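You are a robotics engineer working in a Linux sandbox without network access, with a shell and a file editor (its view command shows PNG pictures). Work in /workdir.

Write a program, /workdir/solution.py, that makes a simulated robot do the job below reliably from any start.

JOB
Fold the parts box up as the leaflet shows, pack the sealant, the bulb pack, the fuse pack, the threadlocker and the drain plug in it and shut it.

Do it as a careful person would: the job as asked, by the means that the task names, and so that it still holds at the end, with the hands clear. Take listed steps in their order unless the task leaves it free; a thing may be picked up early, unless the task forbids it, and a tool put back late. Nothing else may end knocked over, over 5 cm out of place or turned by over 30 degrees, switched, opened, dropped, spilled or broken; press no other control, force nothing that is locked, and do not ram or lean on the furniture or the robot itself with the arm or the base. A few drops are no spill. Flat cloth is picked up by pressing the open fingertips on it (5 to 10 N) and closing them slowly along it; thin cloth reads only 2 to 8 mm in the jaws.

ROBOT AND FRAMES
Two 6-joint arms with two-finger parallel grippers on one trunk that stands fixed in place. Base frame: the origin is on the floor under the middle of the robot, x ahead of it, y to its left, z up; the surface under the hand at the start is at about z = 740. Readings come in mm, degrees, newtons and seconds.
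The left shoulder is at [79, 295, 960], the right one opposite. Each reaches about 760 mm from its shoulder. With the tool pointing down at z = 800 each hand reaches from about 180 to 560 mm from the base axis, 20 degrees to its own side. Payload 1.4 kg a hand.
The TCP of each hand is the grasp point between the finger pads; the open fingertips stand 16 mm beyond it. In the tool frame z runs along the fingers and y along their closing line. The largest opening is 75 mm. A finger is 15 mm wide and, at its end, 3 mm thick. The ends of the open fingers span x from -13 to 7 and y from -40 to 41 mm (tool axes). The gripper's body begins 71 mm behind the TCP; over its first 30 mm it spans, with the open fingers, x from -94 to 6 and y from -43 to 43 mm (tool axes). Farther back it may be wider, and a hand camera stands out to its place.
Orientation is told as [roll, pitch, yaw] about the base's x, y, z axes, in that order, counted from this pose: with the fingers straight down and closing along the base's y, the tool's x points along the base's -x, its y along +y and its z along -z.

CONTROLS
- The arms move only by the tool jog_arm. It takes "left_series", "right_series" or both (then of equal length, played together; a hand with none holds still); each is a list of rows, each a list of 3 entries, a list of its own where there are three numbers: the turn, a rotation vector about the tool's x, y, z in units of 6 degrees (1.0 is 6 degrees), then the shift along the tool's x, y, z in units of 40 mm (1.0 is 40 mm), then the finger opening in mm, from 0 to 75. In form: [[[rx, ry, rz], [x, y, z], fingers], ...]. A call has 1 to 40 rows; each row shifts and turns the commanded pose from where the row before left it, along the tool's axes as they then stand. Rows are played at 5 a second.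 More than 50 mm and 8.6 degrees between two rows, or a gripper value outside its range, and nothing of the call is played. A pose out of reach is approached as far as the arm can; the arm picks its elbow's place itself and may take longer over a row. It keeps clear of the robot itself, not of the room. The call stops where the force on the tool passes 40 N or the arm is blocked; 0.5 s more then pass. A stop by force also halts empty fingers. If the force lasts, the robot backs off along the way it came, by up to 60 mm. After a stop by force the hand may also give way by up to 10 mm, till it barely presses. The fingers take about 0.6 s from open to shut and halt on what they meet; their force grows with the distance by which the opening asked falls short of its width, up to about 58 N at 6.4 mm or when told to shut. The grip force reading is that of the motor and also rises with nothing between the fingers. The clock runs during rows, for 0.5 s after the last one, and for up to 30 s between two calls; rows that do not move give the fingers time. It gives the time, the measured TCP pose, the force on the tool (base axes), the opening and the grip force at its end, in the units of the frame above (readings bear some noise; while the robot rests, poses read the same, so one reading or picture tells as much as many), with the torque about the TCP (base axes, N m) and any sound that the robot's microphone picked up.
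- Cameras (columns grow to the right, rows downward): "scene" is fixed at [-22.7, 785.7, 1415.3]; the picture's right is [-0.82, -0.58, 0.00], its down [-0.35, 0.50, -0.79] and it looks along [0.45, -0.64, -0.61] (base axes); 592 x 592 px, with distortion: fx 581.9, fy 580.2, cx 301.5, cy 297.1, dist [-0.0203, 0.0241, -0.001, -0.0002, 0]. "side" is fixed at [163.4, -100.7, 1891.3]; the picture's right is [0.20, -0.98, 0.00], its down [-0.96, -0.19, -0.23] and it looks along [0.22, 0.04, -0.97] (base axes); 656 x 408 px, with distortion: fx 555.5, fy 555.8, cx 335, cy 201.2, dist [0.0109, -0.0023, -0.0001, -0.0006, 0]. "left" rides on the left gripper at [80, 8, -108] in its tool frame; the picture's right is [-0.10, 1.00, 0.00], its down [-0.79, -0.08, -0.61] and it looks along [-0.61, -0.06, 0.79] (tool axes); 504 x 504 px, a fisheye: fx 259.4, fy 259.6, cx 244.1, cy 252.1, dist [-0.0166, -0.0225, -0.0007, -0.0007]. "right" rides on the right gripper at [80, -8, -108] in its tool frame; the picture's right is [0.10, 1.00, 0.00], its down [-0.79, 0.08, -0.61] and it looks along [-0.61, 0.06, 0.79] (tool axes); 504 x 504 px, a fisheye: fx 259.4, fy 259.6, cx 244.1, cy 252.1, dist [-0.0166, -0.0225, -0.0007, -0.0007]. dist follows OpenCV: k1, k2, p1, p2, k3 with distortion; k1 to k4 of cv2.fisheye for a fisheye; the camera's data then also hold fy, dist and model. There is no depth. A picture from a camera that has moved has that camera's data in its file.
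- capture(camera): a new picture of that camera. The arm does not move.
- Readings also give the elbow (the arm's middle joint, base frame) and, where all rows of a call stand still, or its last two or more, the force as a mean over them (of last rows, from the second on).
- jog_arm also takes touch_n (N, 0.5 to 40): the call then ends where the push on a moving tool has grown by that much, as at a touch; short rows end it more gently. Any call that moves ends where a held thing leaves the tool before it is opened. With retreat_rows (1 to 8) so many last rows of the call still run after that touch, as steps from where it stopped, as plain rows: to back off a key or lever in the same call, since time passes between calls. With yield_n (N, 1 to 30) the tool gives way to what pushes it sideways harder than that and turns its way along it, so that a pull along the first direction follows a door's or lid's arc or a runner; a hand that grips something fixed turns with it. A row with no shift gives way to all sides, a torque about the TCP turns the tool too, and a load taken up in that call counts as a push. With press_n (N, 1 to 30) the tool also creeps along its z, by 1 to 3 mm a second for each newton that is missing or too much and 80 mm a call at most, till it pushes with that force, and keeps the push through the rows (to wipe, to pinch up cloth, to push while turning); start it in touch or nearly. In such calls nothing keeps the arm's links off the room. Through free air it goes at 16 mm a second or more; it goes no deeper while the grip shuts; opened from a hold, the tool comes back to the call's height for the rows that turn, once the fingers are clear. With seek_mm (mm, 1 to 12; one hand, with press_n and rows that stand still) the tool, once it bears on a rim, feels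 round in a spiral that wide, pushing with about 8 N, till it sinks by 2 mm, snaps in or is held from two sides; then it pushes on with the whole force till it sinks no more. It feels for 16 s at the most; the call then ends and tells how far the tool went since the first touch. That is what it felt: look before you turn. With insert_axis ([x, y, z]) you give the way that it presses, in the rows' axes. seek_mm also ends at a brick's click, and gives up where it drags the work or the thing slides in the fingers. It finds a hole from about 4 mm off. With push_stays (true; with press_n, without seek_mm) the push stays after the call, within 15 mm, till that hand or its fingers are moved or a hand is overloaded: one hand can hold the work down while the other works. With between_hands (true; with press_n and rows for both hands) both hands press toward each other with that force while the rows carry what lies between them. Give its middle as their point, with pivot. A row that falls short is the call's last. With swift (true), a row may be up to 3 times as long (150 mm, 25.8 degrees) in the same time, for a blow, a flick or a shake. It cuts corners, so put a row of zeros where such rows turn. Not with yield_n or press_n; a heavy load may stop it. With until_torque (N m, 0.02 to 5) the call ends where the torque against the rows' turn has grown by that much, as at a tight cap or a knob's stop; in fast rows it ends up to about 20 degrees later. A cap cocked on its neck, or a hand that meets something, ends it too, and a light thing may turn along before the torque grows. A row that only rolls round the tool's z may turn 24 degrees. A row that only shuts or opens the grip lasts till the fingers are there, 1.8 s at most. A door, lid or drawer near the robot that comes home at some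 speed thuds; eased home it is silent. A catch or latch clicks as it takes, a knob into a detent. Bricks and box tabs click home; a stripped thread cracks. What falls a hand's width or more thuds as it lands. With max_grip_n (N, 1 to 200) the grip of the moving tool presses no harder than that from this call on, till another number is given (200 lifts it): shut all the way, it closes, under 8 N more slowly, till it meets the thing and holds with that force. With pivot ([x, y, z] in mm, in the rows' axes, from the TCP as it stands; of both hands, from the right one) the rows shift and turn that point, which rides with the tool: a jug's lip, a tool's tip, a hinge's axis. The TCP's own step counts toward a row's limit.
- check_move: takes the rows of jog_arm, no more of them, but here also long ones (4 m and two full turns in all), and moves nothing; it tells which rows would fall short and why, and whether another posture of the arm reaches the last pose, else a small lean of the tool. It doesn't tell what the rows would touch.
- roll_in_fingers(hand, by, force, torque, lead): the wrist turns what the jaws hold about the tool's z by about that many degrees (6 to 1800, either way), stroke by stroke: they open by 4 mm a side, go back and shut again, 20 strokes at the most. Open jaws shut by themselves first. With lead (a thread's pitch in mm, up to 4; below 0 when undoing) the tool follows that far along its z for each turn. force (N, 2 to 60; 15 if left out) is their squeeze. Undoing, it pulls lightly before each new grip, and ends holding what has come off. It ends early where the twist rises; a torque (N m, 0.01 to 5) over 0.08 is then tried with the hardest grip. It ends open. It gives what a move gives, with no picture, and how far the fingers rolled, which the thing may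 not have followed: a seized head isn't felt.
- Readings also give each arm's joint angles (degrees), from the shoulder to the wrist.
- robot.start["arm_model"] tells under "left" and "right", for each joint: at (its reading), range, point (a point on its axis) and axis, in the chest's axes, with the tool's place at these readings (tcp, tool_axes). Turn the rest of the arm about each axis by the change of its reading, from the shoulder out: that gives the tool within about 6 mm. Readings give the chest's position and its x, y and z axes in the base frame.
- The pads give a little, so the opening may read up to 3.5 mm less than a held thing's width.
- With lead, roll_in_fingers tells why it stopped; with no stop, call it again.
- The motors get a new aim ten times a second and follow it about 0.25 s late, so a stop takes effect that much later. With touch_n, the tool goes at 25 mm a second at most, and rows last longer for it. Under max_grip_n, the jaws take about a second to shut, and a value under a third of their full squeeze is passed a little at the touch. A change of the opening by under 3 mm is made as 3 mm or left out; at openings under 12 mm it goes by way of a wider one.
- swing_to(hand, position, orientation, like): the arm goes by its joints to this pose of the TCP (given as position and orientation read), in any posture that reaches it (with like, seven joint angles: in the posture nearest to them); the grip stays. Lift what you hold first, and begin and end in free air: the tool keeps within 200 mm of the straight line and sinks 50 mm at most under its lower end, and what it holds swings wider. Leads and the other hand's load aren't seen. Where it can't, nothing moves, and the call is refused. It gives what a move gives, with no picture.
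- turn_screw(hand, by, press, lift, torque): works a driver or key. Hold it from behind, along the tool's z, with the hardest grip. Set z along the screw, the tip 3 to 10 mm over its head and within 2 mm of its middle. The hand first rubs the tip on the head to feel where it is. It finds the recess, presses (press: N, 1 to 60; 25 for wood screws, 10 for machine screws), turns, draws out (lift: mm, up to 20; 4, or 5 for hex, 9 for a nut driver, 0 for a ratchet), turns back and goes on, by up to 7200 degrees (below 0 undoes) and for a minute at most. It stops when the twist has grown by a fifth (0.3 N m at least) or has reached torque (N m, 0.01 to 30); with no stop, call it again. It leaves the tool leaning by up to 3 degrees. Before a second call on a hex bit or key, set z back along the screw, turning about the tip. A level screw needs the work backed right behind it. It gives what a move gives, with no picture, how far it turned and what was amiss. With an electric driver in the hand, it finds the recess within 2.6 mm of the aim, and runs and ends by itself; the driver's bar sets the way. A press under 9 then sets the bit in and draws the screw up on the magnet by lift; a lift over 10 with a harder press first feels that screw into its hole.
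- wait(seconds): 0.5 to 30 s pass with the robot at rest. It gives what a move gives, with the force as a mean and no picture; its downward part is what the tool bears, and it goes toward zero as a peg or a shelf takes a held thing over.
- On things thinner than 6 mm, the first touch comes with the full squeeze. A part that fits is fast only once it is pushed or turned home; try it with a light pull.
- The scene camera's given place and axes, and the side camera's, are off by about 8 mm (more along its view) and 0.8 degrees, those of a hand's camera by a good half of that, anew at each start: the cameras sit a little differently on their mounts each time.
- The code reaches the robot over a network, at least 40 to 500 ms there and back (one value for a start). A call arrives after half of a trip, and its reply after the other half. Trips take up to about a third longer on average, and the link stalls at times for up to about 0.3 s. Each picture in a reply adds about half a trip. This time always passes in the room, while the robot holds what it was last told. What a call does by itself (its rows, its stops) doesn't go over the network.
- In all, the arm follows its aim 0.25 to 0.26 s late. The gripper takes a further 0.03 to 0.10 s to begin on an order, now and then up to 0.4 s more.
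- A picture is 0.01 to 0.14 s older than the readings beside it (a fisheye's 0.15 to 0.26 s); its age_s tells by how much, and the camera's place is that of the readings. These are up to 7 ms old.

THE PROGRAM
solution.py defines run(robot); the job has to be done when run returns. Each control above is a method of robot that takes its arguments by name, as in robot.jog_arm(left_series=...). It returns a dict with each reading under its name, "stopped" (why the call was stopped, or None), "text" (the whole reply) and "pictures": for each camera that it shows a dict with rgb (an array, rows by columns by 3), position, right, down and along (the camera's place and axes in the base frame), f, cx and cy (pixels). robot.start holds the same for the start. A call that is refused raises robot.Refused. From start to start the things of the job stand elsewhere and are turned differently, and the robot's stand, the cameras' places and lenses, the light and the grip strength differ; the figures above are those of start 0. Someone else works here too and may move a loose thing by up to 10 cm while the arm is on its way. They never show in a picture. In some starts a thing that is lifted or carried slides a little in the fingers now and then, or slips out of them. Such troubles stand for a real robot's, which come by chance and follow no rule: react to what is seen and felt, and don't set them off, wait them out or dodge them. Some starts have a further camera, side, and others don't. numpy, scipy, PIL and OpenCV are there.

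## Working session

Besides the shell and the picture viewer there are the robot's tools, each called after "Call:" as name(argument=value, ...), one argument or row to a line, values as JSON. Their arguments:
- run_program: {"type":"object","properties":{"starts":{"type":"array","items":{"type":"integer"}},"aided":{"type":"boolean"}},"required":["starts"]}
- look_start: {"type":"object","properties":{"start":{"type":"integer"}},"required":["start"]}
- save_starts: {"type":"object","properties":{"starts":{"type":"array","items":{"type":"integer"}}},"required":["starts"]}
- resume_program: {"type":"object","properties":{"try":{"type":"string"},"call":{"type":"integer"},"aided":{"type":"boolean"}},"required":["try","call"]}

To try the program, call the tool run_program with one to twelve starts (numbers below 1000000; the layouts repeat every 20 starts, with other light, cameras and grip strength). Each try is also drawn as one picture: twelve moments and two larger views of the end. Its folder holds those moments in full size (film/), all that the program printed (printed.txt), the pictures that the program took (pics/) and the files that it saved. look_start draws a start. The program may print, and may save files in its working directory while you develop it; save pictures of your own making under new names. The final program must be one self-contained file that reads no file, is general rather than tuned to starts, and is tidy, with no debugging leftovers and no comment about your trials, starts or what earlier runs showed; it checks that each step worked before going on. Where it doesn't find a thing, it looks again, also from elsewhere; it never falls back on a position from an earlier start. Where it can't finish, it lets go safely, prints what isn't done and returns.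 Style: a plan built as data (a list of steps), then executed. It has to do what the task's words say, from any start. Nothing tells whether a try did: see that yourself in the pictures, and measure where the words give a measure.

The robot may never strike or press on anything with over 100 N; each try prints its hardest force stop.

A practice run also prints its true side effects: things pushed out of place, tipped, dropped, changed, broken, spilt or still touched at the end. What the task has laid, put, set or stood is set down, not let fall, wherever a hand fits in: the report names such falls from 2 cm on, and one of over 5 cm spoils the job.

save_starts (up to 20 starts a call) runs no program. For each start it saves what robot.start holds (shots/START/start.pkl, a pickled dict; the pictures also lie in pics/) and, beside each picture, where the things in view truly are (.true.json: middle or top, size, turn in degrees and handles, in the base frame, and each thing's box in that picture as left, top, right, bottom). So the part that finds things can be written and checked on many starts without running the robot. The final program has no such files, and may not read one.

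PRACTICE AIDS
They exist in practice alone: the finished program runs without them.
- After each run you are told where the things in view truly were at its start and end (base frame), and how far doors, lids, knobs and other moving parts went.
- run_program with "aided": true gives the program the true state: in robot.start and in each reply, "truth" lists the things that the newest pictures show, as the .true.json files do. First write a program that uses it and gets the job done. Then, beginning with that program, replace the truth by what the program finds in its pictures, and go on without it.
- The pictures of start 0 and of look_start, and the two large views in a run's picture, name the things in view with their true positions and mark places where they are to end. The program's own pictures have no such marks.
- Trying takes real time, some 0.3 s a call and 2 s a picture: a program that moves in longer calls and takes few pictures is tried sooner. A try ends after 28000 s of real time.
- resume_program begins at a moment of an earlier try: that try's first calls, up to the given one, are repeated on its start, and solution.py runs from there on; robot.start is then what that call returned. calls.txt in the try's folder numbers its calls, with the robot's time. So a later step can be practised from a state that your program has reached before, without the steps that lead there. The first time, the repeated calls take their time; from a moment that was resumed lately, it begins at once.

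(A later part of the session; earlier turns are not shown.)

Call:
run_program(
  starts=[1000,1001,1002,1003,1004,1005,1006,1007,1008,1009],
  aided=false,
)

```text
start 1000: the program ran to its end; ended at 1452 s after 647 calls; force stops 0; side effects: none; picture: runs/113_start1000/film.png
truly, at the start (base frame, mm): parts box middle [379.0, 64.0, 741.0], turned 3.0 degrees; sealant middle [486.0, -311.0, 751.0], turned 105.0 degrees; parts box inside top [379.0, 66.0, 743.0], turned 3.0 degrees; bulb pack middle [421.0, -202.0, 751.0], turned 12.0 degrees; fuse pack middle [570.0, -217.0, 749.0], turned -45.0 degrees; threadlocker middle [595.0, 478.0, 750.0], turned -70.0 degrees; drain plug middle [497.0, 384.0, 751.0], turned 11.0 degrees; parts box lid flap middle [362.0, 373.0, 741.0], turned to 0.0 degrees (shut 90.0, open 0.0); parts box lid middle [367.0, 275.0, 741.0], turned to 0.0 degrees (shut 90.0, open 0.0); parts box left lid wing middle [250.0, 272.0, 741.0], turned to 0.0 degrees (shut 90.0, open 0.0); parts box right lid wing middle [484.0, 285.0, 741.0], turned to 0.0 degrees (shut 90.0, open 0.0); parts box back wall middle [373.0, 172.0, 741.0], turned to -0.0 degrees (shut 90.0, open 0.0); parts box left back ear middle [245.0, 164.0, 741.0], turned to 0.0 degrees (shut 90.0, open 0.0)
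truly, at the end (base frame, mm): parts box middle [367.0, -37.0, 741.0], turned 1.0 degrees; sealant middle [353.0, 17.0, 754.0], turned -179.0 degrees; parts box inside top [367.0, -35.0, 743.0], turned 1.0 degrees; bulb pack middle [371.0, -56.0, 754.0], turned 91.0 degrees; fuse pack middle [318.0, -57.0, 752.0], turned 1.0 degrees; threadlocker middle [422.0, -50.0, 753.0], turned -89.0 degrees; drain plug middle [321.0, -19.0, 754.0], turned 165.0 degrees; parts box wall top middle [368.0, -116.0, 795.0], turned to 88.1 degrees (shut 90.0, open 0.0); parts box front wall middle [368.0, -119.0, 768.0], turned to 89.5 degrees (shut 90.0, open 0.0); parts box left front ear middle [296.0, -116.0, 768.0], turned to 89.6 degrees (shut 90.0, open 0.0); parts box inner wall middle [368.0, -112.0, 769.0], turned to 91.1 degrees (shut 90.0, open 0.0); parts box lid flap middle [368.0, -107.0, 773.0], turned to 87.5 degrees (shut 90.0, open 0.0); parts box right front ear middle [440.0, -115.0, 768.0], turned to 89.6 degrees (shut 90.0, open 0.0); parts box back wall middle [366.0, 46.0, 768.0], turned to 87.6 degrees (shut 90.0, open 0.0); parts box lid middle [367.0, -30.0, 795.0], turned to 92.2 degrees (shut 90.0, open 0.0); parts box left back ear middle [294.0, 41.0, 768.0], turned to 89.5 degrees (shut 90.0, open 0.0)
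truly, parts that move: parts box lid flap turns from 90 (shut) to 0 (open) degrees: 0 at the start, -5 to 116.2 on the way, 87.5 at the end; parts box lid turns from 90 (shut) to 0 (open) degrees: 0 at the start, -1.5 to 92.2 on the way, 92.2 at the end; parts box left lid wing turns from 90 (shut) to 0 (open) degrees: 0 at the start, 0 to 172 on the way, 95.5 at the end; parts box right lid wing turns from 90 (shut) to 0 (open) degrees: 0 at the start, 0 to 172 on the way, 97.3 at the end; parts box back wall turns from 90 (shut) to 0 (open) degrees: -0 at the start, -1.4 to 87.6 on the way, 87.6 at the end; parts box left back ear turns from 90 (shut) to 0 (open) degrees: 0 at the start, -73.1 to 156.2 on the way, 89.5 at the end; parts box right back ear turns from 90 (shut) to 0 (open) degrees: 0 at the start, -74.5 to 154.8 on the way, 88.9 at the end; parts box left side turns from 90 (shut) to 0 (open) degrees: 0 at the start, 0 to 159.2 on the way, 90.2 at the end
The box is folded, packed and shut.

start 1001: the program ran to its end; ended at 1251 s after 596 calls; force stops 0; side effects: none; picture: runs/113_start1001/film.png
truly, at the start (base frame, mm): parts box middle [320.0, -111.0, 741.0], turned 9.0 degrees; sealant middle [536.0, -402.0, 751.0], turned 80.0 degrees; parts box inside top [320.0, -110.0, 743.0], turned 9.0 degrees; bulb pack middle [217.0, -377.0, 751.0], turned 62.0 degrees; fuse pack middle [498.0, -258.0, 749.0], turned -137.0 degrees; threadlocker middle [394.0, 454.0, 750.0], turned 131.0 degrees; drain plug middle [405.0, 257.0, 751.0], turned -119.0 degrees; parts box front wall middle [337.0, -218.0, 741.0], turned to -0.0 degrees (shut 90.0, open 0.0); parts box lid middle [286.0, 97.0, 741.0], turned to 0.0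 degrees (shut 90.0, open 0.0); parts box wall top middle [342.0, -248.0, 741.0], turned to -0.0 degrees (shut 90.0, open 0.0); parts box back wall middle [302.0, -5.0, 741.0], turned to -0.0 degrees (shut 90.0, open 0.0); parts box inner wall middle [347.0, -277.0, 741.0], turned to -0.0 degrees (shut 90.0, open 0.0); parts box left lid wing middle [169.0, 81.0, 741.0], turned to 0.0 degrees (shut 90.0, open 0.0); parts box left back ear middle [176.0, -26.0, 741.0], turned to 0.0 degrees (shut 90.0, open 0.0); parts box right front ear middle [463.0, -197.0, 741.0], turned to -0.0 degrees (shut 90.0, open 0.0); parts box left front ear middle [211.0, -238.0, 741.0], turned to -0.0 degrees (shut 90.0, open 0.0)
truly, at the end (base frame, mm): parts box middle [371.0, -40.0, 741.0], turned 1.0 degrees; sealant middle [359.0, 13.0, 754.0], turned 1.0 degrees; parts box inside top [371.0, -39.0, 743.0], turned 1.0 degrees; bulb pack middle [376.0, -61.0, 754.0], turned 91.0 degrees; threadlocker middle [425.0, -54.0, 753.0], turned -90.0 degrees; drain plug middle [325.0, -25.0, 754.0], turned -178.0 degrees; parts box wall top middle [372.0, -119.0, 795.0], turned to 88.0 degrees (shut 90.0, open 0.0); parts box left front ear middle [300.0, -120.0, 768.0], turned to 89.6 degrees (shut 90.0, open 0.0); parts box front wall middle [372.0, -122.0, 768.0], turned to 89.5 degrees (shut 90.0, open 0.0); parts box inner wall middle [372.0, -115.0, 769.0], turned to 91.3 degrees (shut 90.0, open 0.0); parts box lid flap middle [372.0, -111.0, 773.0], turned to 87.4 degrees (shut 90.0, open 0.0); parts box right front ear middle [444.0, -118.0, 768.0], turned to 89.6 degrees (shut 90.0, open 0.0); parts box lid middle [371.0, -33.0, 795.0], turned to 92.3 degrees (shut 90.0,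 open 0.0); parts box back wall middle [370.0, 42.0, 768.0], turned to 87.6 degrees (shut 90.0, open 0.0); parts box left back ear middle [298.0, 37.0, 768.0], turned to 89.5 degrees (shut 90.0, open 0.0); parts box left lid wing middle [276.0, -38.0, 774.0], turned to 95.3 degrees (shut 90.0, open 0.0)
truly, parts that move: parts box front wall turns from 90 (shut) to 0 (open) degrees: -0 at the start, -1 to 90.5 on the way, 89.5 at the end; parts box lid turns from 90 (shut) to 0 (open) degrees: 0 at the start, -1 to 92.3 on the way, 92.3 at the end; parts box wall top turns from 90 (shut) to 0 (open) degrees: -0 at the start, -0 to 98 on the way, 88 at the end; parts box back wall turns from 90 (shut) to 0 (open) degrees: -0 at the start, -1.5 to 87.6 on the way, 87.6 at the end; parts box inner wall turns from 90 (shut) to 0 (open) degrees: -0 at the start, -0.1 to 111.6 on the way, 91.3 at the end; parts box left lid wing turns from 90 (shut) to 0 (open) degrees: 0 at the start, 0 to 172 on the way, 95.3 at the end; parts box left back ear turns from 90 (shut) to 0 (open) degrees: 0 at the start, -72.2 to 156.1 on the way, 89.5 at the end; parts box right front ear turns from 90 (shut) to 0 (open) degrees: -0 at the start, -69.8 to 151.5 on the way, 89.6 at the end
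The box is folded, packed and shut.

start 1002: the program ran to its end; ended at 1504 s after 623 calls; force stops 0; side effects: none; picture: runs/113_start1002/film.png
truly, at the start (base frame, mm): parts box middle [470.0, -123.0, 741.0], turned 19.0 degrees; sealant middle [541.0, -396.0, 751.0], turned 0.0 degrees; parts box inside top [469.0, -122.0, 743.0], turned 19.0 degrees; bulb pack middle [395.0, -419.0, 751.0], turned 130.0 degrees; fuse pack middle [648.0, -480.0, 749.0], turned -171.0 degrees; threadlocker middle [433.0, 400.0, 750.0], turned 143.0 degrees; drain plug middle [523.0, 240.0, 751.0], turned -11.0 degrees; parts box lid flap middle [371.0, 170.0, 741.0], turned to 0.0 degrees (shut 90.0, open 0.0); parts box left front ear middle [383.0, -266.0, 741.0], turned to -0.0 degrees (shut 90.0, open 0.0); parts box lid middle [402.0, 77.0, 741.0], turned to 0.0 degrees (shut 90.0, open 0.0); parts box right lid wing middle [513.0, 118.0, 741.0], turned to 0.0 degrees (shut 90.0, open 0.0); parts box left lid wing middle [290.0, 43.0, 741.0], turned to 0.0 degrees (shut 90.0, open 0.0); parts box left side middle [348.0, -164.0, 741.0], turned to 0.0 degrees (shut 90.0, open 0.0)
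truly, at the end (base frame, mm): parts box middle [375.0, -34.0, 741.0], turned -1.0 degrees; sealant middle [364.0, 19.0, 754.0], turned -1.0 degrees; parts box inside top [375.0, -33.0, 743.0], turned -1.0 degrees; bulb pack middle [380.0, -54.0, 754.0], turned -91.0 degrees; fuse pack middle [324.0, -55.0, 752.0], turned 179.0 degrees; threadlocker middle [432.0, -18.0, 753.0], turned 88.0 degrees; drain plug middle [329.0, -15.0, 754.0], turned -104.0 degrees; parts box wall top middle [373.0, -113.0, 795.0], turned to 87.7 degrees (shut 90.0, open 0.0); parts box front wall middle [373.0, -116.0, 768.0], turned to 89.5 degrees (shut 90.0, open 0.0); parts box left front ear middle [301.0, -111.0, 768.0], turned to 89.6 degrees (shut 90.0, open 0.0); parts box inner wall middle [374.0, -109.0, 769.0], turned to 91.5 degrees (shut 90.0, open 0.0); parts box lid flap middle [374.0, -105.0, 772.0], turned to 87.4 degrees (shut 90.0, open 0.0); parts box right front ear middle [445.0, -115.0, 768.0], turned to 89.6 degrees (shut 90.0, open 0.0); parts box left back ear middle [305.0, 46.0, 768.0], turned to 89.5 degrees (shut 90.0, open 0.0); parts box back wall middle [377.0, 48.0, 768.0], turned to 87.6 degrees (shut 90.0, open 0.0); parts box lid middle [375.0, -27.0, 795.0], turned to 92.3 degrees (shut 90.0, open 0.0)
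truly, parts that move: parts box lid flap turns from 90 (shut) to 0 (open) degrees: 0 at the start, -5.5 to 118.1 on the way, 87.4 at the end; parts box left front ear turns from 90 (shut) to 0 (open) degrees: -0 at the start, -70.6 to 151.1 on the way, 89.6 at the end; parts box lid turns from 90 (shut) to 0 (open) degrees: 0 at the start, -0.9 to 92.3 on the way, 92.3 at the end; parts box right lid wing turns from 90 (shut) to 0 (open) degrees: 0 at the start, 0 to 172 on the way, 98.2 at the end; parts box left lid wing turns from 90 (shut) to 0 (open) degrees: 0 at the start, 0 to 172 on the way, 96.5 at the end; parts box left side turns from 90 (shut) to 0 (open) degrees: 0 at the start, 0 to 158.9 on the way, 90 at the end; parts box wall top turns from 90 (shut) to 0 (open) degrees: -0 at the start, -0.1 to 97.8 on the way, 87.7 at the end; parts box front wall turns from 90 (shut) to 0 (open) degrees: -0 at the start, -0.1 to 90.5 on the way, 89.5 at the end
While trying to pack the sealant: a move was cut short: stopped in row 4 (right hand): the held thing left the tool; the commanded pose is now the measured one.
The box is folded, packed and shut.

start 1003: the program ran to its end; ended at 1229 s after 550 calls; force stops 0; side effects: none; picture: runs/113_start1003/film.png
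truly, at the start (base frame, mm): parts box middle [343.0, -167.0, 741.0], turned 3.0 degrees; sealant middle [563.0, -510.0, 751.0], turned 130.0 degrees; parts box inside top [343.0, -165.0, 743.0], turned 3.0 degrees; bulb pack middle [400.0, -453.0, 751.0], turned -69.0 degrees; fuse pack middle [684.0, -387.0, 749.0], turned 164.0 degrees; threadlocker middle [479.0, 202.0, 750.0], turned 177.0 degrees; drain plug middle [560.0, 269.0, 751.0], turned 148.0 degrees; parts box inner wall middle [350.0, -334.0, 741.0], turned to -0.0 degrees (shut 90.0, open 0.0); parts box wall top middle [349.0, -305.0, 741.0], turned to -0.0 degrees (shut 90.0, open 0.0); parts box front wall middle [348.0, -275.0, 741.0], turned to -0.0 degrees (shut 90.0, open 0.0); parts box left front ear middle [220.0, -280.0, 741.0], turned to -0.0 degrees (shut 90.0, open 0.0); parts box right front ear middle [476.0, -269.0, 741.0], turned to -0.0 degrees (shut 90.0, open 0.0); parts box lid flap middle [330.0, 143.0, 741.0], turned to 0.0 degrees (shut 90.0, open 0.0); parts box left side middle [215.0, -172.0, 741.0], turned to 0.0 degrees (shut 90.0, open 0.0); parts box right side middle [471.0, -161.0, 741.0], turned to 0.0 degrees (shut 90.0, open 0.0); parts box back wall middle [338.0, -59.0, 741.0], turned to -0.0 degrees (shut 90.0, open 0.0)
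truly, at the end (base frame, mm): parts box middle [375.0, -43.0, 741.0], turned -1.0 degrees; sealant middle [360.0, 12.0, 754.0], turned 180.0 degrees; parts box inside top [375.0, -41.0, 743.0], turned -1.0 degrees; bulb pack middle [380.0, -65.0, 754.0], turned 89.0 degrees; fuse pack middle [326.0, -62.0, 752.0], turned 179.0 degrees; parts box wall top middle [374.0, -122.0, 795.0], turned to 88.0 degrees (shut 90.0, open 0.0); parts box front wall middle [374.0, -125.0, 768.0], turned to 89.5 degrees (shut 90.0, open 0.0); parts box left front ear middle [302.0, -120.0, 768.0], turned to 89.6 degrees (shut 90.0, open 0.0); parts box inner wall middle [374.0, -118.0, 769.0], turned to 91.3 degrees (shut 90.0, open 0.0); parts box lid flap middle [374.0, -113.0, 772.0], turned to 87.4 degrees (shut 90.0, open 0.0); parts box right front ear middle [446.0, -123.0, 768.0], turned to 89.6 degrees (shut 90.0, open 0.0); parts box lid middle [375.0, -36.0, 795.0], turned to 92.3 degrees (shut 90.0, open 0.0); parts box left back ear middle [305.0, 37.0, 768.0], turned to 89.5 degrees (shut 90.0, open 0.0); parts box back wall middle [377.0, 40.0, 768.0], turned to 87.6 degrees (shut 90.0, open 0.0); parts box left lid wing middle [280.0, -38.0, 774.0], turned to 95.9 degrees (shut 90.0, open 0.0); parts box left side middle [274.0, -41.0, 768.0], turned to 90.0 degrees (shut 90.0, open 0.0)
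truly, parts that move: parts box inner wall turns from 90 (shut) to 0 (open) degrees: -0 at the start, -0 to 111.4 on the way, 91.3 at the end; parts box wall top turns from 90 (shut) to 0 (open) degrees: -0 at the start, -0 to 98 on the way, 88 at the end; parts box front wall turns from 90 (shut) to 0 (open) degrees: -0 at the start, -0.2 to 90.5 on the way, 89.5 at the end; parts box left front ear turns from 90 (shut) to 0 (open) degrees: -0 at the start, -67.7 to 151.1 on the way, 89.6 at the end; parts box right front ear turns from 90 (shut) to 0 (open) degrees: -0 at the start, -69.1 to 150.9 on the way, 89.6 at the end; parts box lid flap turns from 90 (shut) to 0 (open) degrees: 0 at the start, -5.9 to 119.6 on the way, 87.4 at the end; parts box left side turns from 90 (shut) to 0 (open) degrees: 0 at the start, 0 to 159 on the way, 90 at the end; parts box right side turns from 90 (shut) to 0 (open) degrees: 0 at the start, 0 to 159.2 on the way, 90.1 at the end
The box is folded, packed and shut.

start 1004: the program ran to its end; ended at 1375 s after 594 calls; force stops 0; side effects: none; picture: runs/113_start1004/film.png
truly, at the start (base frame, mm): parts box middle [482.0, 3.0, 741.0], turned -2.0 degrees; sealant middle [426.0, -310.0, 751.0], turned -28.0 degrees; parts box inside top [482.0, 5.0, 743.0], turned -2.0 degrees; bulb pack middle [319.0, -212.0, 751.0], turned -124.0 degrees; fuse pack middle [498.0, -396.0, 749.0], turned 148.0 degrees; threadlocker middle [237.0, 324.0, 750.0], turned -104.0 degrees; drain plug middle [349.0, 532.0, 751.0], turned -120.0 degrees; parts box left front ear middle [351.0, -100.0, 741.0], turned to -0.0 degrees (shut 90.0, open 0.0); parts box inner wall middle [477.0, -164.0, 741.0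], turned to -0.0 degrees (shut 90.0, open 0.0); parts box wall top middle [478.0, -135.0, 741.0], turned to -0.0 degrees (shut 90.0, open 0.0); parts box front wall middle [479.0, -105.0, 741.0], turned to -0.0 degrees (shut 90.0, open 0.0); parts box left back ear middle [358.0, 115.0, 741.0], turned to 0.0 degrees (shut 90.0, open 0.0); parts box left side middle [354.0, 7.0, 741.0], turned to 0.0 degrees (shut 90.0, open 0.0); parts box left lid wing middle [372.0, 222.0, 741.0], turned to 0.0 degrees (shut 90.0, open 0.0); parts box back wall middle [486.0, 111.0, 741.0], turned to -0.0 degrees (shut 90.0, open 0.0); parts box lid middle [489.0, 214.0, 741.0], turned to 0.0 degrees (shut 90.0, open 0.0)
truly, at the end (base frame, mm): parts box middle [373.0, -33.0, 741.0], turned 0.0 degrees; sealant middle [355.0, 21.0, 754.0], turned 1.0 degrees; parts box inside top [373.0, -32.0, 743.0], turned 0.0 degrees; bulb pack middle [378.0, -53.0, 754.0], turned -89.0 degrees; fuse pack middle [323.0, -54.0, 752.0], turned -179.0 degrees; threadlocker middle [427.0, -15.0, 753.0], turned 90.0 degrees; drain plug middle [325.0, -16.0, 754.0], turned 150.0 degrees; parts box wall top middle [373.0, -112.0, 795.0], turned to 88.0 degrees (shut 90.0, open 0.0); parts box front wall middle [373.0, -115.0, 768.0], turned to 89.5 degrees (shut 90.0, open 0.0); parts box left front ear middle [301.0, -112.0, 768.0], turned to 89.6 degrees (shut 90.0, open 0.0); parts box inner wall middle [373.0, -108.0, 769.0], turned to 91.2 degrees (shut 90.0, open 0.0); parts box lid flap middle [373.0, -104.0, 772.0], turned to 87.4 degrees (shut 90.0, open 0.0); parts box right front ear middle [445.0, -112.0, 768.0], turned to 89.6 degrees (shut 90.0, open 0.0); parts box back wall middle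 [372.0, 49.0, 768.0], turned to 87.6 degrees (shut 90.0, open 0.0); parts box left back ear middle [300.0, 45.0, 768.0], turned to 89.5 degrees (shut 90.0, open 0.0); parts box lid middle [373.0, -26.0, 795.0], turned to 92.3 degrees (shut 90.0, open 0.0)
truly, parts that move: parts box left front ear turns from 90 (shut) to 0 (open) degrees: -0 at the start, -70.1 to 151.1 on the way, 89.6 at the end; parts box inner wall turns from 90 (shut) to 0 (open) degrees: -0 at the start, -0 to 111.8 on the way, 91.2 at the end; parts box wall top turns from 90 (shut) to 0 (open) degrees: -0 at the start, -0.4 to 97.7 on the way, 88 at the end; parts box front wall turns from 90 (shut) to 0 (open) degrees: -0 at the start, -0.1 to 90.5 on the way, 89.5 at the end; parts box left back ear turns from 90 (shut) to 0 (open) degrees: 0 at the start, -71.8 to 155.1 on the way, 89.5 at the end; parts box left side turns from 90 (shut) to 0 (open) degrees: 0 at the start, 0 to 158.8 on the way, 90 at the end; parts box left lid wing turns from 90 (shut) to 0 (open) degrees: 0 at the start, 0 to 172 on the way, 95.5 at the end; parts box back wall turns from 90 (shut) to 0 (open) degrees: -0 at the start, -1.5 to 87.6 on the way, 87.6 at the end
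The box is folded, packed and shut.

start 1005: the program ran to its end; ended at 1361 s after 623 calls; force stops 0; side effects: none; picture: runs/113_start1005/film.png
truly, at the start (base frame, mm): parts box middle [446.0, 86.0, 741.0], turned 23.0 degrees; sealant middle [748.0, -242.0, 751.0], turned -82.0 degrees; parts box inside top [445.0, 87.0, 743.0], turned 23.0 degrees; bulb pack middle [456.0, -261.0, 751.0], turned -22.0 degrees; fuse pack middle [652.0, -153.0, 749.0], turned -112.0 degrees; threadlocker middle [724.0, 477.0, 750.0], turned 104.0 degrees; drain plug middle [538.0, 408.0, 751.0], turned -82.0 degrees; parts box left back ear middle [286.0, 135.0, 741.0], turned to 0.0 degrees (shut 90.0, open 0.0); parts box left lid wing middle [254.0, 237.0, 741.0], turned to 0.0 degrees (shut 90.0, open 0.0); parts box back wall middle [403.0, 186.0, 741.0], turned to -0.0 degrees (shut 90.0, open 0.0); parts box left side middle [328.0, 36.0, 741.0], turned to 0.0 degrees (shut 90.0, open 0.0); parts box lid middle [363.0, 280.0, 741.0], turned to 0.0 degrees (shut 90.0, open 0.0); parts box lid flap middle [324.0, 371.0, 741.0], turned to 0.0 degrees (shut 90.0, open 0.0); parts box left front ear middle [370.0, -63.0, 741.0], turned to -0.0 degrees (shut 90.0, open 0.0); parts box right back ear middle [521.0, 235.0, 741.0], turned to 0.0 degrees (shut 90.0, open 0.0); parts box right lid wing middle [470.0, 329.0, 741.0], turned to 0.0 degrees (shut 90.0, open 0.0)
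truly, at the end (base frame, mm): parts box middle [371.0, -30.0, 741.0], turned 0.0 degrees; sealant middle [357.0, 26.0, 754.0], turned 3.0 degrees; parts box inside top [371.0, -28.0, 743.0], turned 0.0 degrees; bulb pack middle [375.0, -47.0, 754.0], turned 91.0 degrees; fuse pack middle [321.0, -50.0, 752.0], turned -180.0 degrees; parts box wall top middle [370.0, -108.0, 794.0], turned to 92.1 degrees (shut 90.0, open 0.0); parts box front wall middle [370.0, -112.0, 768.0], turned to 89.5 degrees (shut 90.0, open 0.0); parts box left front ear middle [298.0, -108.0, 768.0], turned to 89.6 degrees (shut 90.0, open 0.0); parts box inner wall middle [370.0, -105.0, 768.0], turned to 87.1 degrees (shut 90.0, open 0.0); parts box lid flap middle [370.0, -100.0, 772.0], turned to 87.2 degrees (shut 90.0, open 0.0); parts box back wall middle [371.0, 53.0, 768.0], turned to 87.7 degrees (shut 90.0, open 0.0); parts box left back ear middle [299.0, 49.0, 768.0], turned to 89.5 degrees (shut 90.0, open 0.0); parts box lid middle [371.0, -23.0, 794.0], turned to 92.5 degrees (shut 90.0, open 0.0); parts box left lid wing middle [276.0, -25.0, 774.0], turned to 95.5 degrees (shut 90.0, open 0.0); parts box left side middle [269.0, -29.0, 768.0], turned to 90.4 degrees (shut 90.0, open 0.0); parts box right lid wing middle [465.0, -27.0, 774.0], turned to 97.3 degrees (shut 90.0, open 0.0)
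truly, parts that move: parts box left back ear turns from 90 (shut) to 0 (open) degrees: 0 at the start, -73.3 to 155.7 on the way, 89.5 at the end; parts box left lid wing turns from 90 (shut) to 0 (open) degrees: 0 at the start, 0 to 172 on the way, 95.5 at the end; parts box back wall turns from 90 (shut) to 0 (open) degrees: -0 at the start, -0.8 to 87.7 on the way, 87.7 at the end; parts box left side turns from 90 (shut) to 0 (open) degrees: 0 at the start, 0 to 159.3 on the way, 90.4 at the end; parts box lid turns from 90 (shut) to 0 (open) degrees: 0 at the start, -1.5 to 92.5 on the way, 92.5 at the end; parts box lid flap turns from 90 (shut) to 0 (open) degrees: 0 at the start, -5.7 to 116.7 on the way, 87.2 at the end; parts box left front ear turns from 90 (shut) to 0 (open) degrees: -0 at the start, -70 to 152.3 on the way, 89.6 at the end; parts box right back ear turns from 90 (shut) to 0 (open) degrees: 0 at the start, -73.4 to 155.5 on the way, 89 at the end
The box is folded, packed and shut.

start 1006: the program ran to its end; ended at 1412 s after 602 calls; force stops 0; side effects: none; picture: runs/113_start1006/film.png
truly, at the start (base frame, mm): parts box middle [413.0, 35.0, 741.0], turned 34.0 degrees; sealant middle [361.0, -272.0, 751.0], turned -147.0 degrees; parts box inside top [412.0, 36.0, 743.0], turned 34.0 degrees; bulb pack middle [533.0, -184.0, 751.0], turned 60.0 degrees; fuse pack middle [615.0, -315.0, 749.0], turned -44.0 degrees; threadlocker middle [375.0, 461.0, 750.0], turned -85.0 degrees; drain plug middle [454.0, 446.0, 751.0], turned 142.0 degrees; parts box lid middle [293.0, 209.0, 741.0], turned to -0.0 degrees (shut 90.0, open 0.0); parts box right lid wing middle [388.0, 278.0, 741.0], turned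 to 0.0 degrees (shut 90.0, open 0.0); parts box back wall middle [351.0, 124.0, 741.0], turned to -0.0 degrees (shut 90.0, open 0.0); parts box right back ear middle [457.0, 196.0, 741.0], turned to 0.0 degrees (shut 90.0, open 0.0); parts box lid flap middle [237.0, 290.0, 741.0], turned to 0.0 degrees (shut 90.0, open 0.0); parts box right side middle [518.0, 107.0, 741.0], turned to 0.0 degrees (shut 90.0, open 0.0); parts box left lid wing middle [194.0, 146.0, 741.0], turned to 0.0 degrees (shut 90.0, open 0.0); parts box left back ear middle [246.0, 51.0, 741.0], turned to 0.0 degrees (shut 90.0, open 0.0); parts box left side middle [307.0, -38.0, 741.0], turned to 0.0 degrees (shut 90.0, open 0.0)
truly, at the end (base frame, mm): parts box middle [374.0, -34.0, 741.0], turned -2.0 degrees; sealant middle [362.0, 19.0, 754.0], turned 178.0 degrees; parts box inside top [374.0, -33.0, 743.0], turned -2.0 degrees; bulb pack middle [377.0, -53.0, 754.0], turned 88.0 degrees; fuse pack middle [324.0, -51.0, 752.0], turned -1.0 degrees; threadlocker middle [428.0, -15.0, 753.0], turned 87.0 degrees; drain plug middle [327.0, -16.0, 754.0], turned 44.0 degrees; parts box wall top middle [370.0, -113.0, 795.0], turned to 88.3 degrees (shut 90.0, open 0.0); parts box front wall middle [370.0, -116.0, 768.0], turned to 89.5 degrees (shut 90.0, open 0.0); parts box left front ear middle [298.0, -110.0, 768.0], turned to 89.6 degrees (shut 90.0, open 0.0); parts box inner wall middle [370.0, -109.0, 769.0], turned to 90.9 degrees (shut 90.0, open 0.0); parts box lid flap middle [371.0, -105.0, 772.0], turned to 87.4 degrees (shut 90.0, open 0.0); parts box right front ear middle [442.0, -116.0, 768.0], turned to 89.6 degrees (shut 90.0, open 0.0); parts box left back ear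 middle [305.0, 47.0, 768.0], turned to 89.5 degrees (shut 90.0, open 0.0); parts box back wall middle [377.0, 48.0, 768.0], turned to 87.6 degrees (shut 90.0, open 0.0); parts box lid middle [374.0, -27.0, 795.0], turned to 92.3 degrees (shut 90.0, open 0.0)
truly, parts that move: parts box lid turns from 90 (shut) to 0 (open) degrees: -0 at the start, -0.7 to 92.3 on the way, 92.3 at the end; parts box right lid wing turns from 90 (shut) to 0 (open) degrees: 0 at the start, 0 to 172 on the way, 97.9 at the end; parts box back wall turns from 90 (shut) to 0 (open) degrees: -0 at the start, -1.1 to 87.6 on the way, 87.6 at the end; parts box right back ear turns from 90 (shut) to 0 (open) degrees: 0 at the start, -73.4 to 155.2 on the way, 89.3 at the end; parts box lid flap turns from 90 (shut) to 0 (open) degrees: 0 at the start, -5.4 to 121.9 on the way, 87.4 at the end; parts box right side turns from 90 (shut) to 0 (open) degrees: 0 at the start, 0 to 159.3 on the way, 90.7 at the end; parts box left lid wing turns from 90 (shut) to 0 (open) degrees: 0 at the start, 0 to 172 on the way, 96.2 at the end; parts box left back ear turns from 90 (shut) to 0 (open) degrees: 0 at the start, -73 to 155.4 on the way, 89.5 at the end
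While trying to pack the drain plug: a move was cut short: stopped in row 6 (left hand): the held thing left the tool; the commanded pose is now the measured one.
The box is folded, packed and shut.

start 1007: the program ran to its end; ended at 1620 s after 666 calls; force stops 1, the hardest at 40 N; side effects: none; picture: runs/113_start1007/film.png
truly, at the start (base frame, mm): parts box middle [304.0, 31.0, 741.0], turned 30.0 degrees; sealant middle [280.0, -279.0, 751.0], turned 176.0 degrees; parts box inside top [303.0, 33.0, 743.0], turned 30.0 degrees; bulb pack middle [453.0, -206.0, 751.0], turned 13.0 degrees; fuse pack middle [643.0, -234.0, 749.0], turned 91.0 degrees; threadlocker middle [225.0, 573.0, 750.0], turned -4.0 degrees; drain plug middle [395.0, 497.0, 751.0], turned 39.0 degrees; parts box back wall middle [250.0, 124.0, 741.0], turned to -0.0 degrees (shut 90.0, open 0.0); parts box right back ear middle [360.0, 189.0, 741.0], turned to 0.0 degrees (shut 90.0, open 0.0); parts box lid middle [197.0, 213.0, 741.0], turned to -0.0 degrees (shut 90.0, open 0.0); parts box right lid wing middle [297.0, 276.0, 741.0], turned to 0.0 degrees (shut 90.0, open 0.0); parts box right side middle [415.0, 96.0, 741.0], turned to 0.0 degrees (shut 90.0, open 0.0); parts box left back ear middle [139.0, 59.0, 741.0], turned to 0.0 degrees (shut 90.0, open 0.0); parts box lid flap middle [148.0, 298.0, 741.0], turned to 0.0 degrees (shut 90.0, open 0.0); parts box left side middle [194.0, -34.0, 741.0], turned to 0.0 degrees (shut 90.0, open 0.0); parts box left front ear middle [248.0, -126.0, 741.0], turned to -0.0 degrees (shut 90.0, open 0.0)
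truly, at the end (base frame, mm): parts box middle [374.0, -39.0, 741.0], turned 0.0 degrees; sealant middle [360.0, 14.0, 754.0], turned -179.0 degrees; parts box inside top [374.0, -37.0, 743.0], turned 0.0 degrees; bulb pack middle [380.0, -58.0, 754.0], turned 91.0 degrees; fuse pack middle [329.0, -60.0, 752.0], turned -178.0 degrees; threadlocker middle [426.0, -48.0, 753.0], turned -90.0 degrees; drain plug middle [327.0, -21.0, 754.0], turned -47.0 degrees; parts box wall top middle [374.0, -117.0, 795.0], turned to 86.7 degrees (shut 90.0, open 0.0); parts box front wall middle [374.0, -120.0, 768.0], turned to 89.5 degrees (shut 90.0, open 0.0); parts box left front ear middle [302.0, -117.0, 768.0], turned to 89.6 degrees (shut 90.0, open 0.0); parts box inner wall middle [374.0, -113.0, 769.0], turned to 92.5 degrees (shut 90.0, open 0.0); parts box lid flap middle [374.0, -109.0, 772.0], turned to 87.4 degrees (shut 90.0, open 0.0); parts box right front ear middle [446.0, -117.0, 768.0], turned to 89.6 degrees (shut 90.0, open 0.0); parts box lid middle [374.0, -31.0, 795.0], turned to 92.3 degrees (shut 90.0, open 0.0); parts box back wall middle [374.0, 44.0, 768.0], turned to 87.6 degrees (shut 90.0, open 0.0); parts box left back ear middle [301.0, 40.0, 768.0], turned to 89.5 degrees (shut 90.0, open 0.0)
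truly, parts that move: parts box back wall turns from 90 (shut) to 0 (open) degrees: -0 at the start, -0.7 to 87.6 on the way, 87.6 at the end; parts box right back ear turns from 90 (shut) to 0 (open) degrees: 0 at the start, -72.1 to 155 on the way, 89.5 at the end; parts box lid turns from 90 (shut) to 0 (open) degrees: -0 at the start, -1.3 to 92.3 on the way, 92.3 at the end; parts box right lid wing turns from 90 (shut) to 0 (open) degrees: 0 at the start, 0 to 172 on the way, 98.5 at the end; parts box right side turns from 90 (shut) to 0 (open) degrees: 0 at the start, 0 to 158.9 on the way, 90.3 at the end; parts box left back ear turns from 90 (shut) to 0 (open) degrees: 0 at the start, -71.8 to 155 on the way, 89.5 at the end; parts box lid flap turns from 90 (shut) to 0 (open) degrees: 0 at the start, -5.4 to 113.8 on the way, 87.4 at the end; parts box left side turns from 90 (shut) to 0 (open) degrees: 0 at the start, 0 to 158.8 on the way, 90.2 at the end
While trying to lift the far side: a move was cut short: stopped in row 14 (right hand): the force on the tool passed its limit at 40 N (the readings are from after the stop); the commanded pose is now the measured one.
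The box is folded, packed and shut.

start 1008: the program ran to its end; ended at 1317 s after 571 calls; force stops 0; side effects: none; picture: runs/113_start1008/film.png
truly, at the start (base frame, mm): parts box middle [298.0, -172.0, 741.0], turned 1.0 degrees; sealant middle [592.0, -437.0, 751.0], turned -132.0 degrees; parts box inside top [298.0, -170.0, 743.0], turned 1.0 degrees; bulb pack middle [399.0, -439.0, 751.0], turned -45.0 degrees; fuse pack middle [224.0, -457.0, 749.0], turned -90.0 degrees; threadlocker middle [265.0, 352.0, 750.0], turned 1.0 degrees; drain plug middle [384.0, 218.0, 751.0], turned -134.0 degrees; parts box inner wall middle [301.0, -339.0, 741.0], turned to -0.0 degrees (shut 90.0, open 0.0); parts box lid middle [293.0, 39.0, 741.0], turned to 0.0 degrees (shut 90.0, open 0.0); parts box wall top middle [301.0, -310.0, 741.0], turned to -0.0 degrees (shut 90.0, open 0.0); parts box front wall middle [300.0, -280.0, 741.0], turned to -0.0 degrees (shut 90.0, open 0.0); parts box back wall middle [295.0, -64.0, 741.0], turned to -0.0 degrees (shut 90.0, open 0.0); parts box left lid wing middle [176.0, 40.0, 741.0], turned to 0.0 degrees (shut 90.0, open 0.0); parts box lid flap middle [291.0, 138.0, 741.0], turned to 0.0 degrees (shut 90.0, open 0.0); parts box right front ear middle [428.0, -277.0, 741.0], turned to -0.0 degrees (shut 90.0, open 0.0); parts box left back ear middle [167.0, -67.0, 741.0], turned to 0.0 degrees (shut 90.0, open 0.0)
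truly, at the end (base frame, mm): parts box middle [373.0, -30.0, 741.0], turned 0.0 degrees; sealant middle [361.0, 26.0, 754.0], turned 180.0 degrees; parts box inside top [373.0, -28.0, 743.0], turned 0.0 degrees; bulb pack middle [377.0, -49.0, 754.0], turned 90.0 degrees; fuse pack middle [323.0, -49.0, 752.0], turned -1.0 degrees; threadlocker middle [423.0, -41.0, 753.0], turned -90.0 degrees; parts box wall top middle [372.0, -109.0, 795.0], turned to 88.4 degrees (shut 90.0, open 0.0); parts box front wall middle [372.0, -112.0, 768.0], turned to 89.5 degrees (shut 90.0, open 0.0); parts box left front ear middle [300.0, -108.0, 768.0], turned to 89.6 degrees (shut 90.0, open 0.0); parts box inner wall middle [372.0, -105.0, 769.0], turned to 90.9 degrees (shut 90.0, open 0.0); parts box lid flap middle [372.0, -100.0, 773.0], turned to 87.5 degrees (shut 90.0, open 0.0); parts box right front ear middle [444.0, -109.0, 768.0], turned to 89.6 degrees (shut 90.0, open 0.0); parts box back wall middle [373.0, 53.0, 768.0], turned to 87.6 degrees (shut 90.0, open 0.0); parts box left back ear middle [301.0, 49.0, 768.0], turned to 89.5 degrees (shut 90.0, open 0.0); parts box lid middle [373.0, -23.0, 795.0], turned to 92.2 degrees (shut 90.0, open 0.0); parts box right back ear middle [445.0, 48.0, 768.0], turned to 89.5 degrees (shut 90.0, open 0.0)
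truly, parts that move: parts box inner wall turns from 90 (shut) to 0 (open) degrees: -0 at the start, -0.1 to 111.2 on the way, 90.9 at the end; parts box lid turns from 90 (shut) to 0 (open) degrees: 0 at the start, -1.3 to 92.2 on the way, 92.2 at the end; parts box wall top turns from 90 (shut) to 0 (open) degrees: -0 at the start, -0.1 to 98 on the way, 88.4 at the end; parts box front wall turns from 90 (shut) to 0 (open) degrees: -0 at the start, -0.2 to 90.5 on the way, 89.5 at the end; parts box back wall turns from 90 (shut) to 0 (open) degrees: -0 at the start, -1.1 to 87.6 on the way, 87.6 at the end; parts box left lid wing turns from 90 (shut) to 0 (open) degrees: 0 at the start, 0 to 172 on the way, 95.7 at the end; parts box lid flap turns from 90 (shut) to 0 (open) degrees: 0 at the start, -5.5 to 113.4 on the way, 87.5 at the end; parts box right front ear turns from 90 (shut) to 0 (open) degrees: -0 at the start, -69.7 to 151.7 on the way, 89.6 at the end
The box is folded, packed and shut.

start 1009: the program ran to its end; ended at 1461 s after 676 calls; force stops 0; side effects: none; picture: runs/113_start1009/film.png
truly, at the start (base frame, mm): parts box middle [296.0, -104.0, 741.0], turned -15.0 degrees; sealant middle [316.0, -409.0, 751.0], turned 34.0 degrees; parts box inside top [296.0, -102.0, 743.0], turned -15.0 degrees; bulb pack middle [434.0, -324.0, 751.0], turned -21.0 degrees; fuse pack middle [449.0, -467.0, 749.0], turned 113.0 degrees; threadlocker middle [215.0, 317.0, 750.0], turned 70.0 degrees; drain plug middle [528.0, 417.0, 751.0], turned 157.0 degrees; parts box wall top middle [261.0, -237.0, 741.0], turned to -0.0 degrees (shut 90.0, open 0.0); parts box front wall middle [269.0, -209.0, 741.0],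 turned to -0.0 degrees (shut 90.0, open 0.0); parts box inner wall middle [254.0, -266.0, 741.0], turned to -0.0 degrees (shut 90.0, open 0.0); parts box back wall middle [323.0, 1.0, 741.0], turned to -0.0 degrees (shut 90.0, open 0.0); parts box left back ear middle [199.0, 33.0, 741.0], turned to 0.0 degrees (shut 90.0, open 0.0); parts box right front ear middle [393.0, -240.0, 741.0], turned to -0.0 degrees (shut 90.0, open 0.0); parts box lid middle [349.0, 101.0, 741.0], turned to 0.0 degrees (shut 90.0, open 0.0); parts box left lid wing middle [236.0, 134.0, 741.0], turned to 0.0 degrees (shut 90.0, open 0.0); parts box right side middle [420.0, -136.0, 741.0], turned to 0.0 degrees (shut 90.0, open 0.0)
truly, at the end (base frame, mm): parts box middle [371.0, -34.0, 741.0], turned 0.0 degrees; sealant middle [359.0, 21.0, 754.0], turned 1.0 degrees; parts box inside top [371.0, -32.0, 743.0], turned 0.0 degrees; fuse pack middle [322.0, -54.0, 752.0], turned -179.0 degrees; threadlocker middle [425.0, -47.0, 753.0], turned -90.0 degrees; drain plug middle [326.0, -18.0, 754.0], turned 93.0 degrees; parts box wall top middle [372.0, -113.0, 795.0], turned to 87.0 degrees (shut 90.0, open 0.0); parts box front wall middle [372.0, -116.0, 768.0], turned to 89.5 degrees (shut 90.0, open 0.0); parts box left front ear middle [299.0, -113.0, 768.0], turned to 89.6 degrees (shut 90.0, open 0.0); parts box inner wall middle [372.0, -109.0, 769.0], turned to 92.3 degrees (shut 90.0, open 0.0); parts box lid flap middle [372.0, -104.0, 773.0], turned to 87.4 degrees (shut 90.0, open 0.0); parts box right front ear middle [444.0, -112.0, 768.0], turned to 89.6 degrees (shut 90.0, open 0.0); parts box back wall middle [371.0, 49.0, 768.0], turned to 87.6 degrees (shut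 90.0, open 0.0); parts box left back ear middle [298.0, 44.0, 768.0], turned to 89.5 degrees (shut 90.0, open 0.0); parts box lid middle [371.0, -27.0, 795.0], turned to 92.2 degrees (shut 90.0, open 0.0); parts box left lid wing middle [276.0, -31.0, 774.0], turned to 94.7 degrees (shut 90.0, open 0.0)
truly, parts that move: parts box wall top turns from 90 (shut) to 0 (open) degrees: -0 at the start, -0.3 to 98 on the way, 87 at the end; parts box front wall turns from 90 (shut) to 0 (open) degrees: -0 at the start, -0 to 90.5 on the way, 89.5 at the end; parts box inner wall turns from 90 (shut) to 0 (open) degrees: -0 at the start, -0 to 110.2 on the way, 92.3 at the end; parts box back wall turns from 90 (shut) to 0 (open) degrees: -0 at the start, -1.3 to 87.6 on the way, 87.6 at the end; parts box left back ear turns from 90 (shut) to 0 (open) degrees: 0 at the start, -73.3 to 154.7 on the way, 89.5 at the end; parts box right front ear turns from 90 (shut) to 0 (open) degrees: -0 at the start, -70.7 to 150.9 on the way, 89.6 at the end; parts box lid turns from 90 (shut) to 0 (open) degrees: 0 at the start, -1.3 to 92.2 on the way, 92.2 at the end; parts box left lid wing turns from 90 (shut) to 0 (open) degrees: 0 at the start, 0 to 172 on the way, 94.7 at the end
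While trying to pack the bulb pack: the bulb pack is not rightly in the fingers.
The box is folded, packed and shut.
```

```bash
cd /workdir && cp solution.py final_113.py && ls runs/113_start1003/pics | tail -24; tail -75 runs/113_start1003/calls.txt | cut -c1-110 | grep -n capture
```

```text
519_left.json
519_left.png
528_left.json
528_left.png
538_left.json
538_left.png
539_left.json
539_left.png
542_right.json
542_right.png
548_left.json
548_left.png
554_left.json
554_left.png
561_left.json
561_left.png
566_right.json
566_right.png
593_left.json
593_left.png
598_left.json
598_left.png
603_left.json
603_left.png
9:484 1081.1 s capture
10:485 1081.5 s capture
13:488 1089.3 s capture
19:494 1100.9 s capture
25:500 1118.3 s capture
31:506 1139.7 s capture
36:511 1152.6 s capture
63:538 1194.2 s capture
67:542 1204.5 s capture
72:547 1220.2 s capture
```

```bash
cd /workdir && cat > dev/packed.py <<'E'
"""packed.py RUNPREFIX : for each run, a crop of the open box from the picture taken as the lid is about to be lifted"""
import sys,glob,json,cv2,numpy as np,os
sys.path.insert(0,'/workdir');import final_113 as S
ims=[]
for d in sorted(glob.glob(f'/workdir/runs/{sys.argv[1]}_*')):
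    fs=sorted(glob.glob(d+'/pics/*.png'),key=lambda f:int(os.path.basename(f).split('_')[0]))
    f=fs[-int(sys.argv[2]) if len(sys.argv)>2 else -10];m=cv2.imread(f)
    m=cv2.resize(m[::-1,::-1][30:330,100:400],(320,320),interpolation=cv2.INTER_CUBIC).copy()
    cv2.putText(m,d.split('start')[1]+' '+os.path.basename(f)[:5],(5,18),0,.55,(0,255,255),2);ims.append(m)
while len(ims)%5: ims.append(0*ims[0])
cv2.imwrite('/workdir/v/m.png',np.vstack([np.hstack(ims[i:i+5]) for i in range(0,len(ims),5)]))
E
python dev/packed.py 113 10
```

```text
(no output)
```

View /workdir/v/m.png

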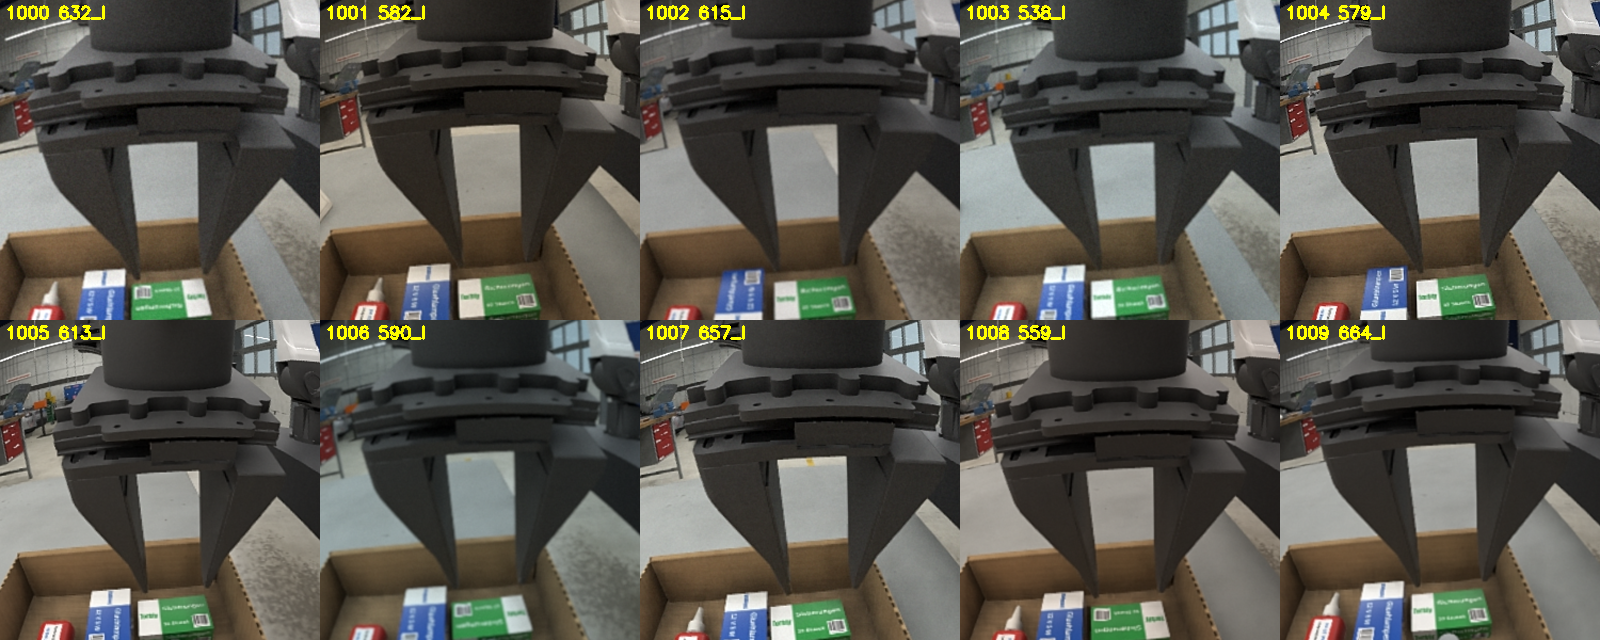

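```bash
cd /workdir && sed -i 's/\[30:330,100:400\]/[190:490,70:370]/' dev/packed.py && python dev/packed.py 113 10
```

```text
(no output)
```

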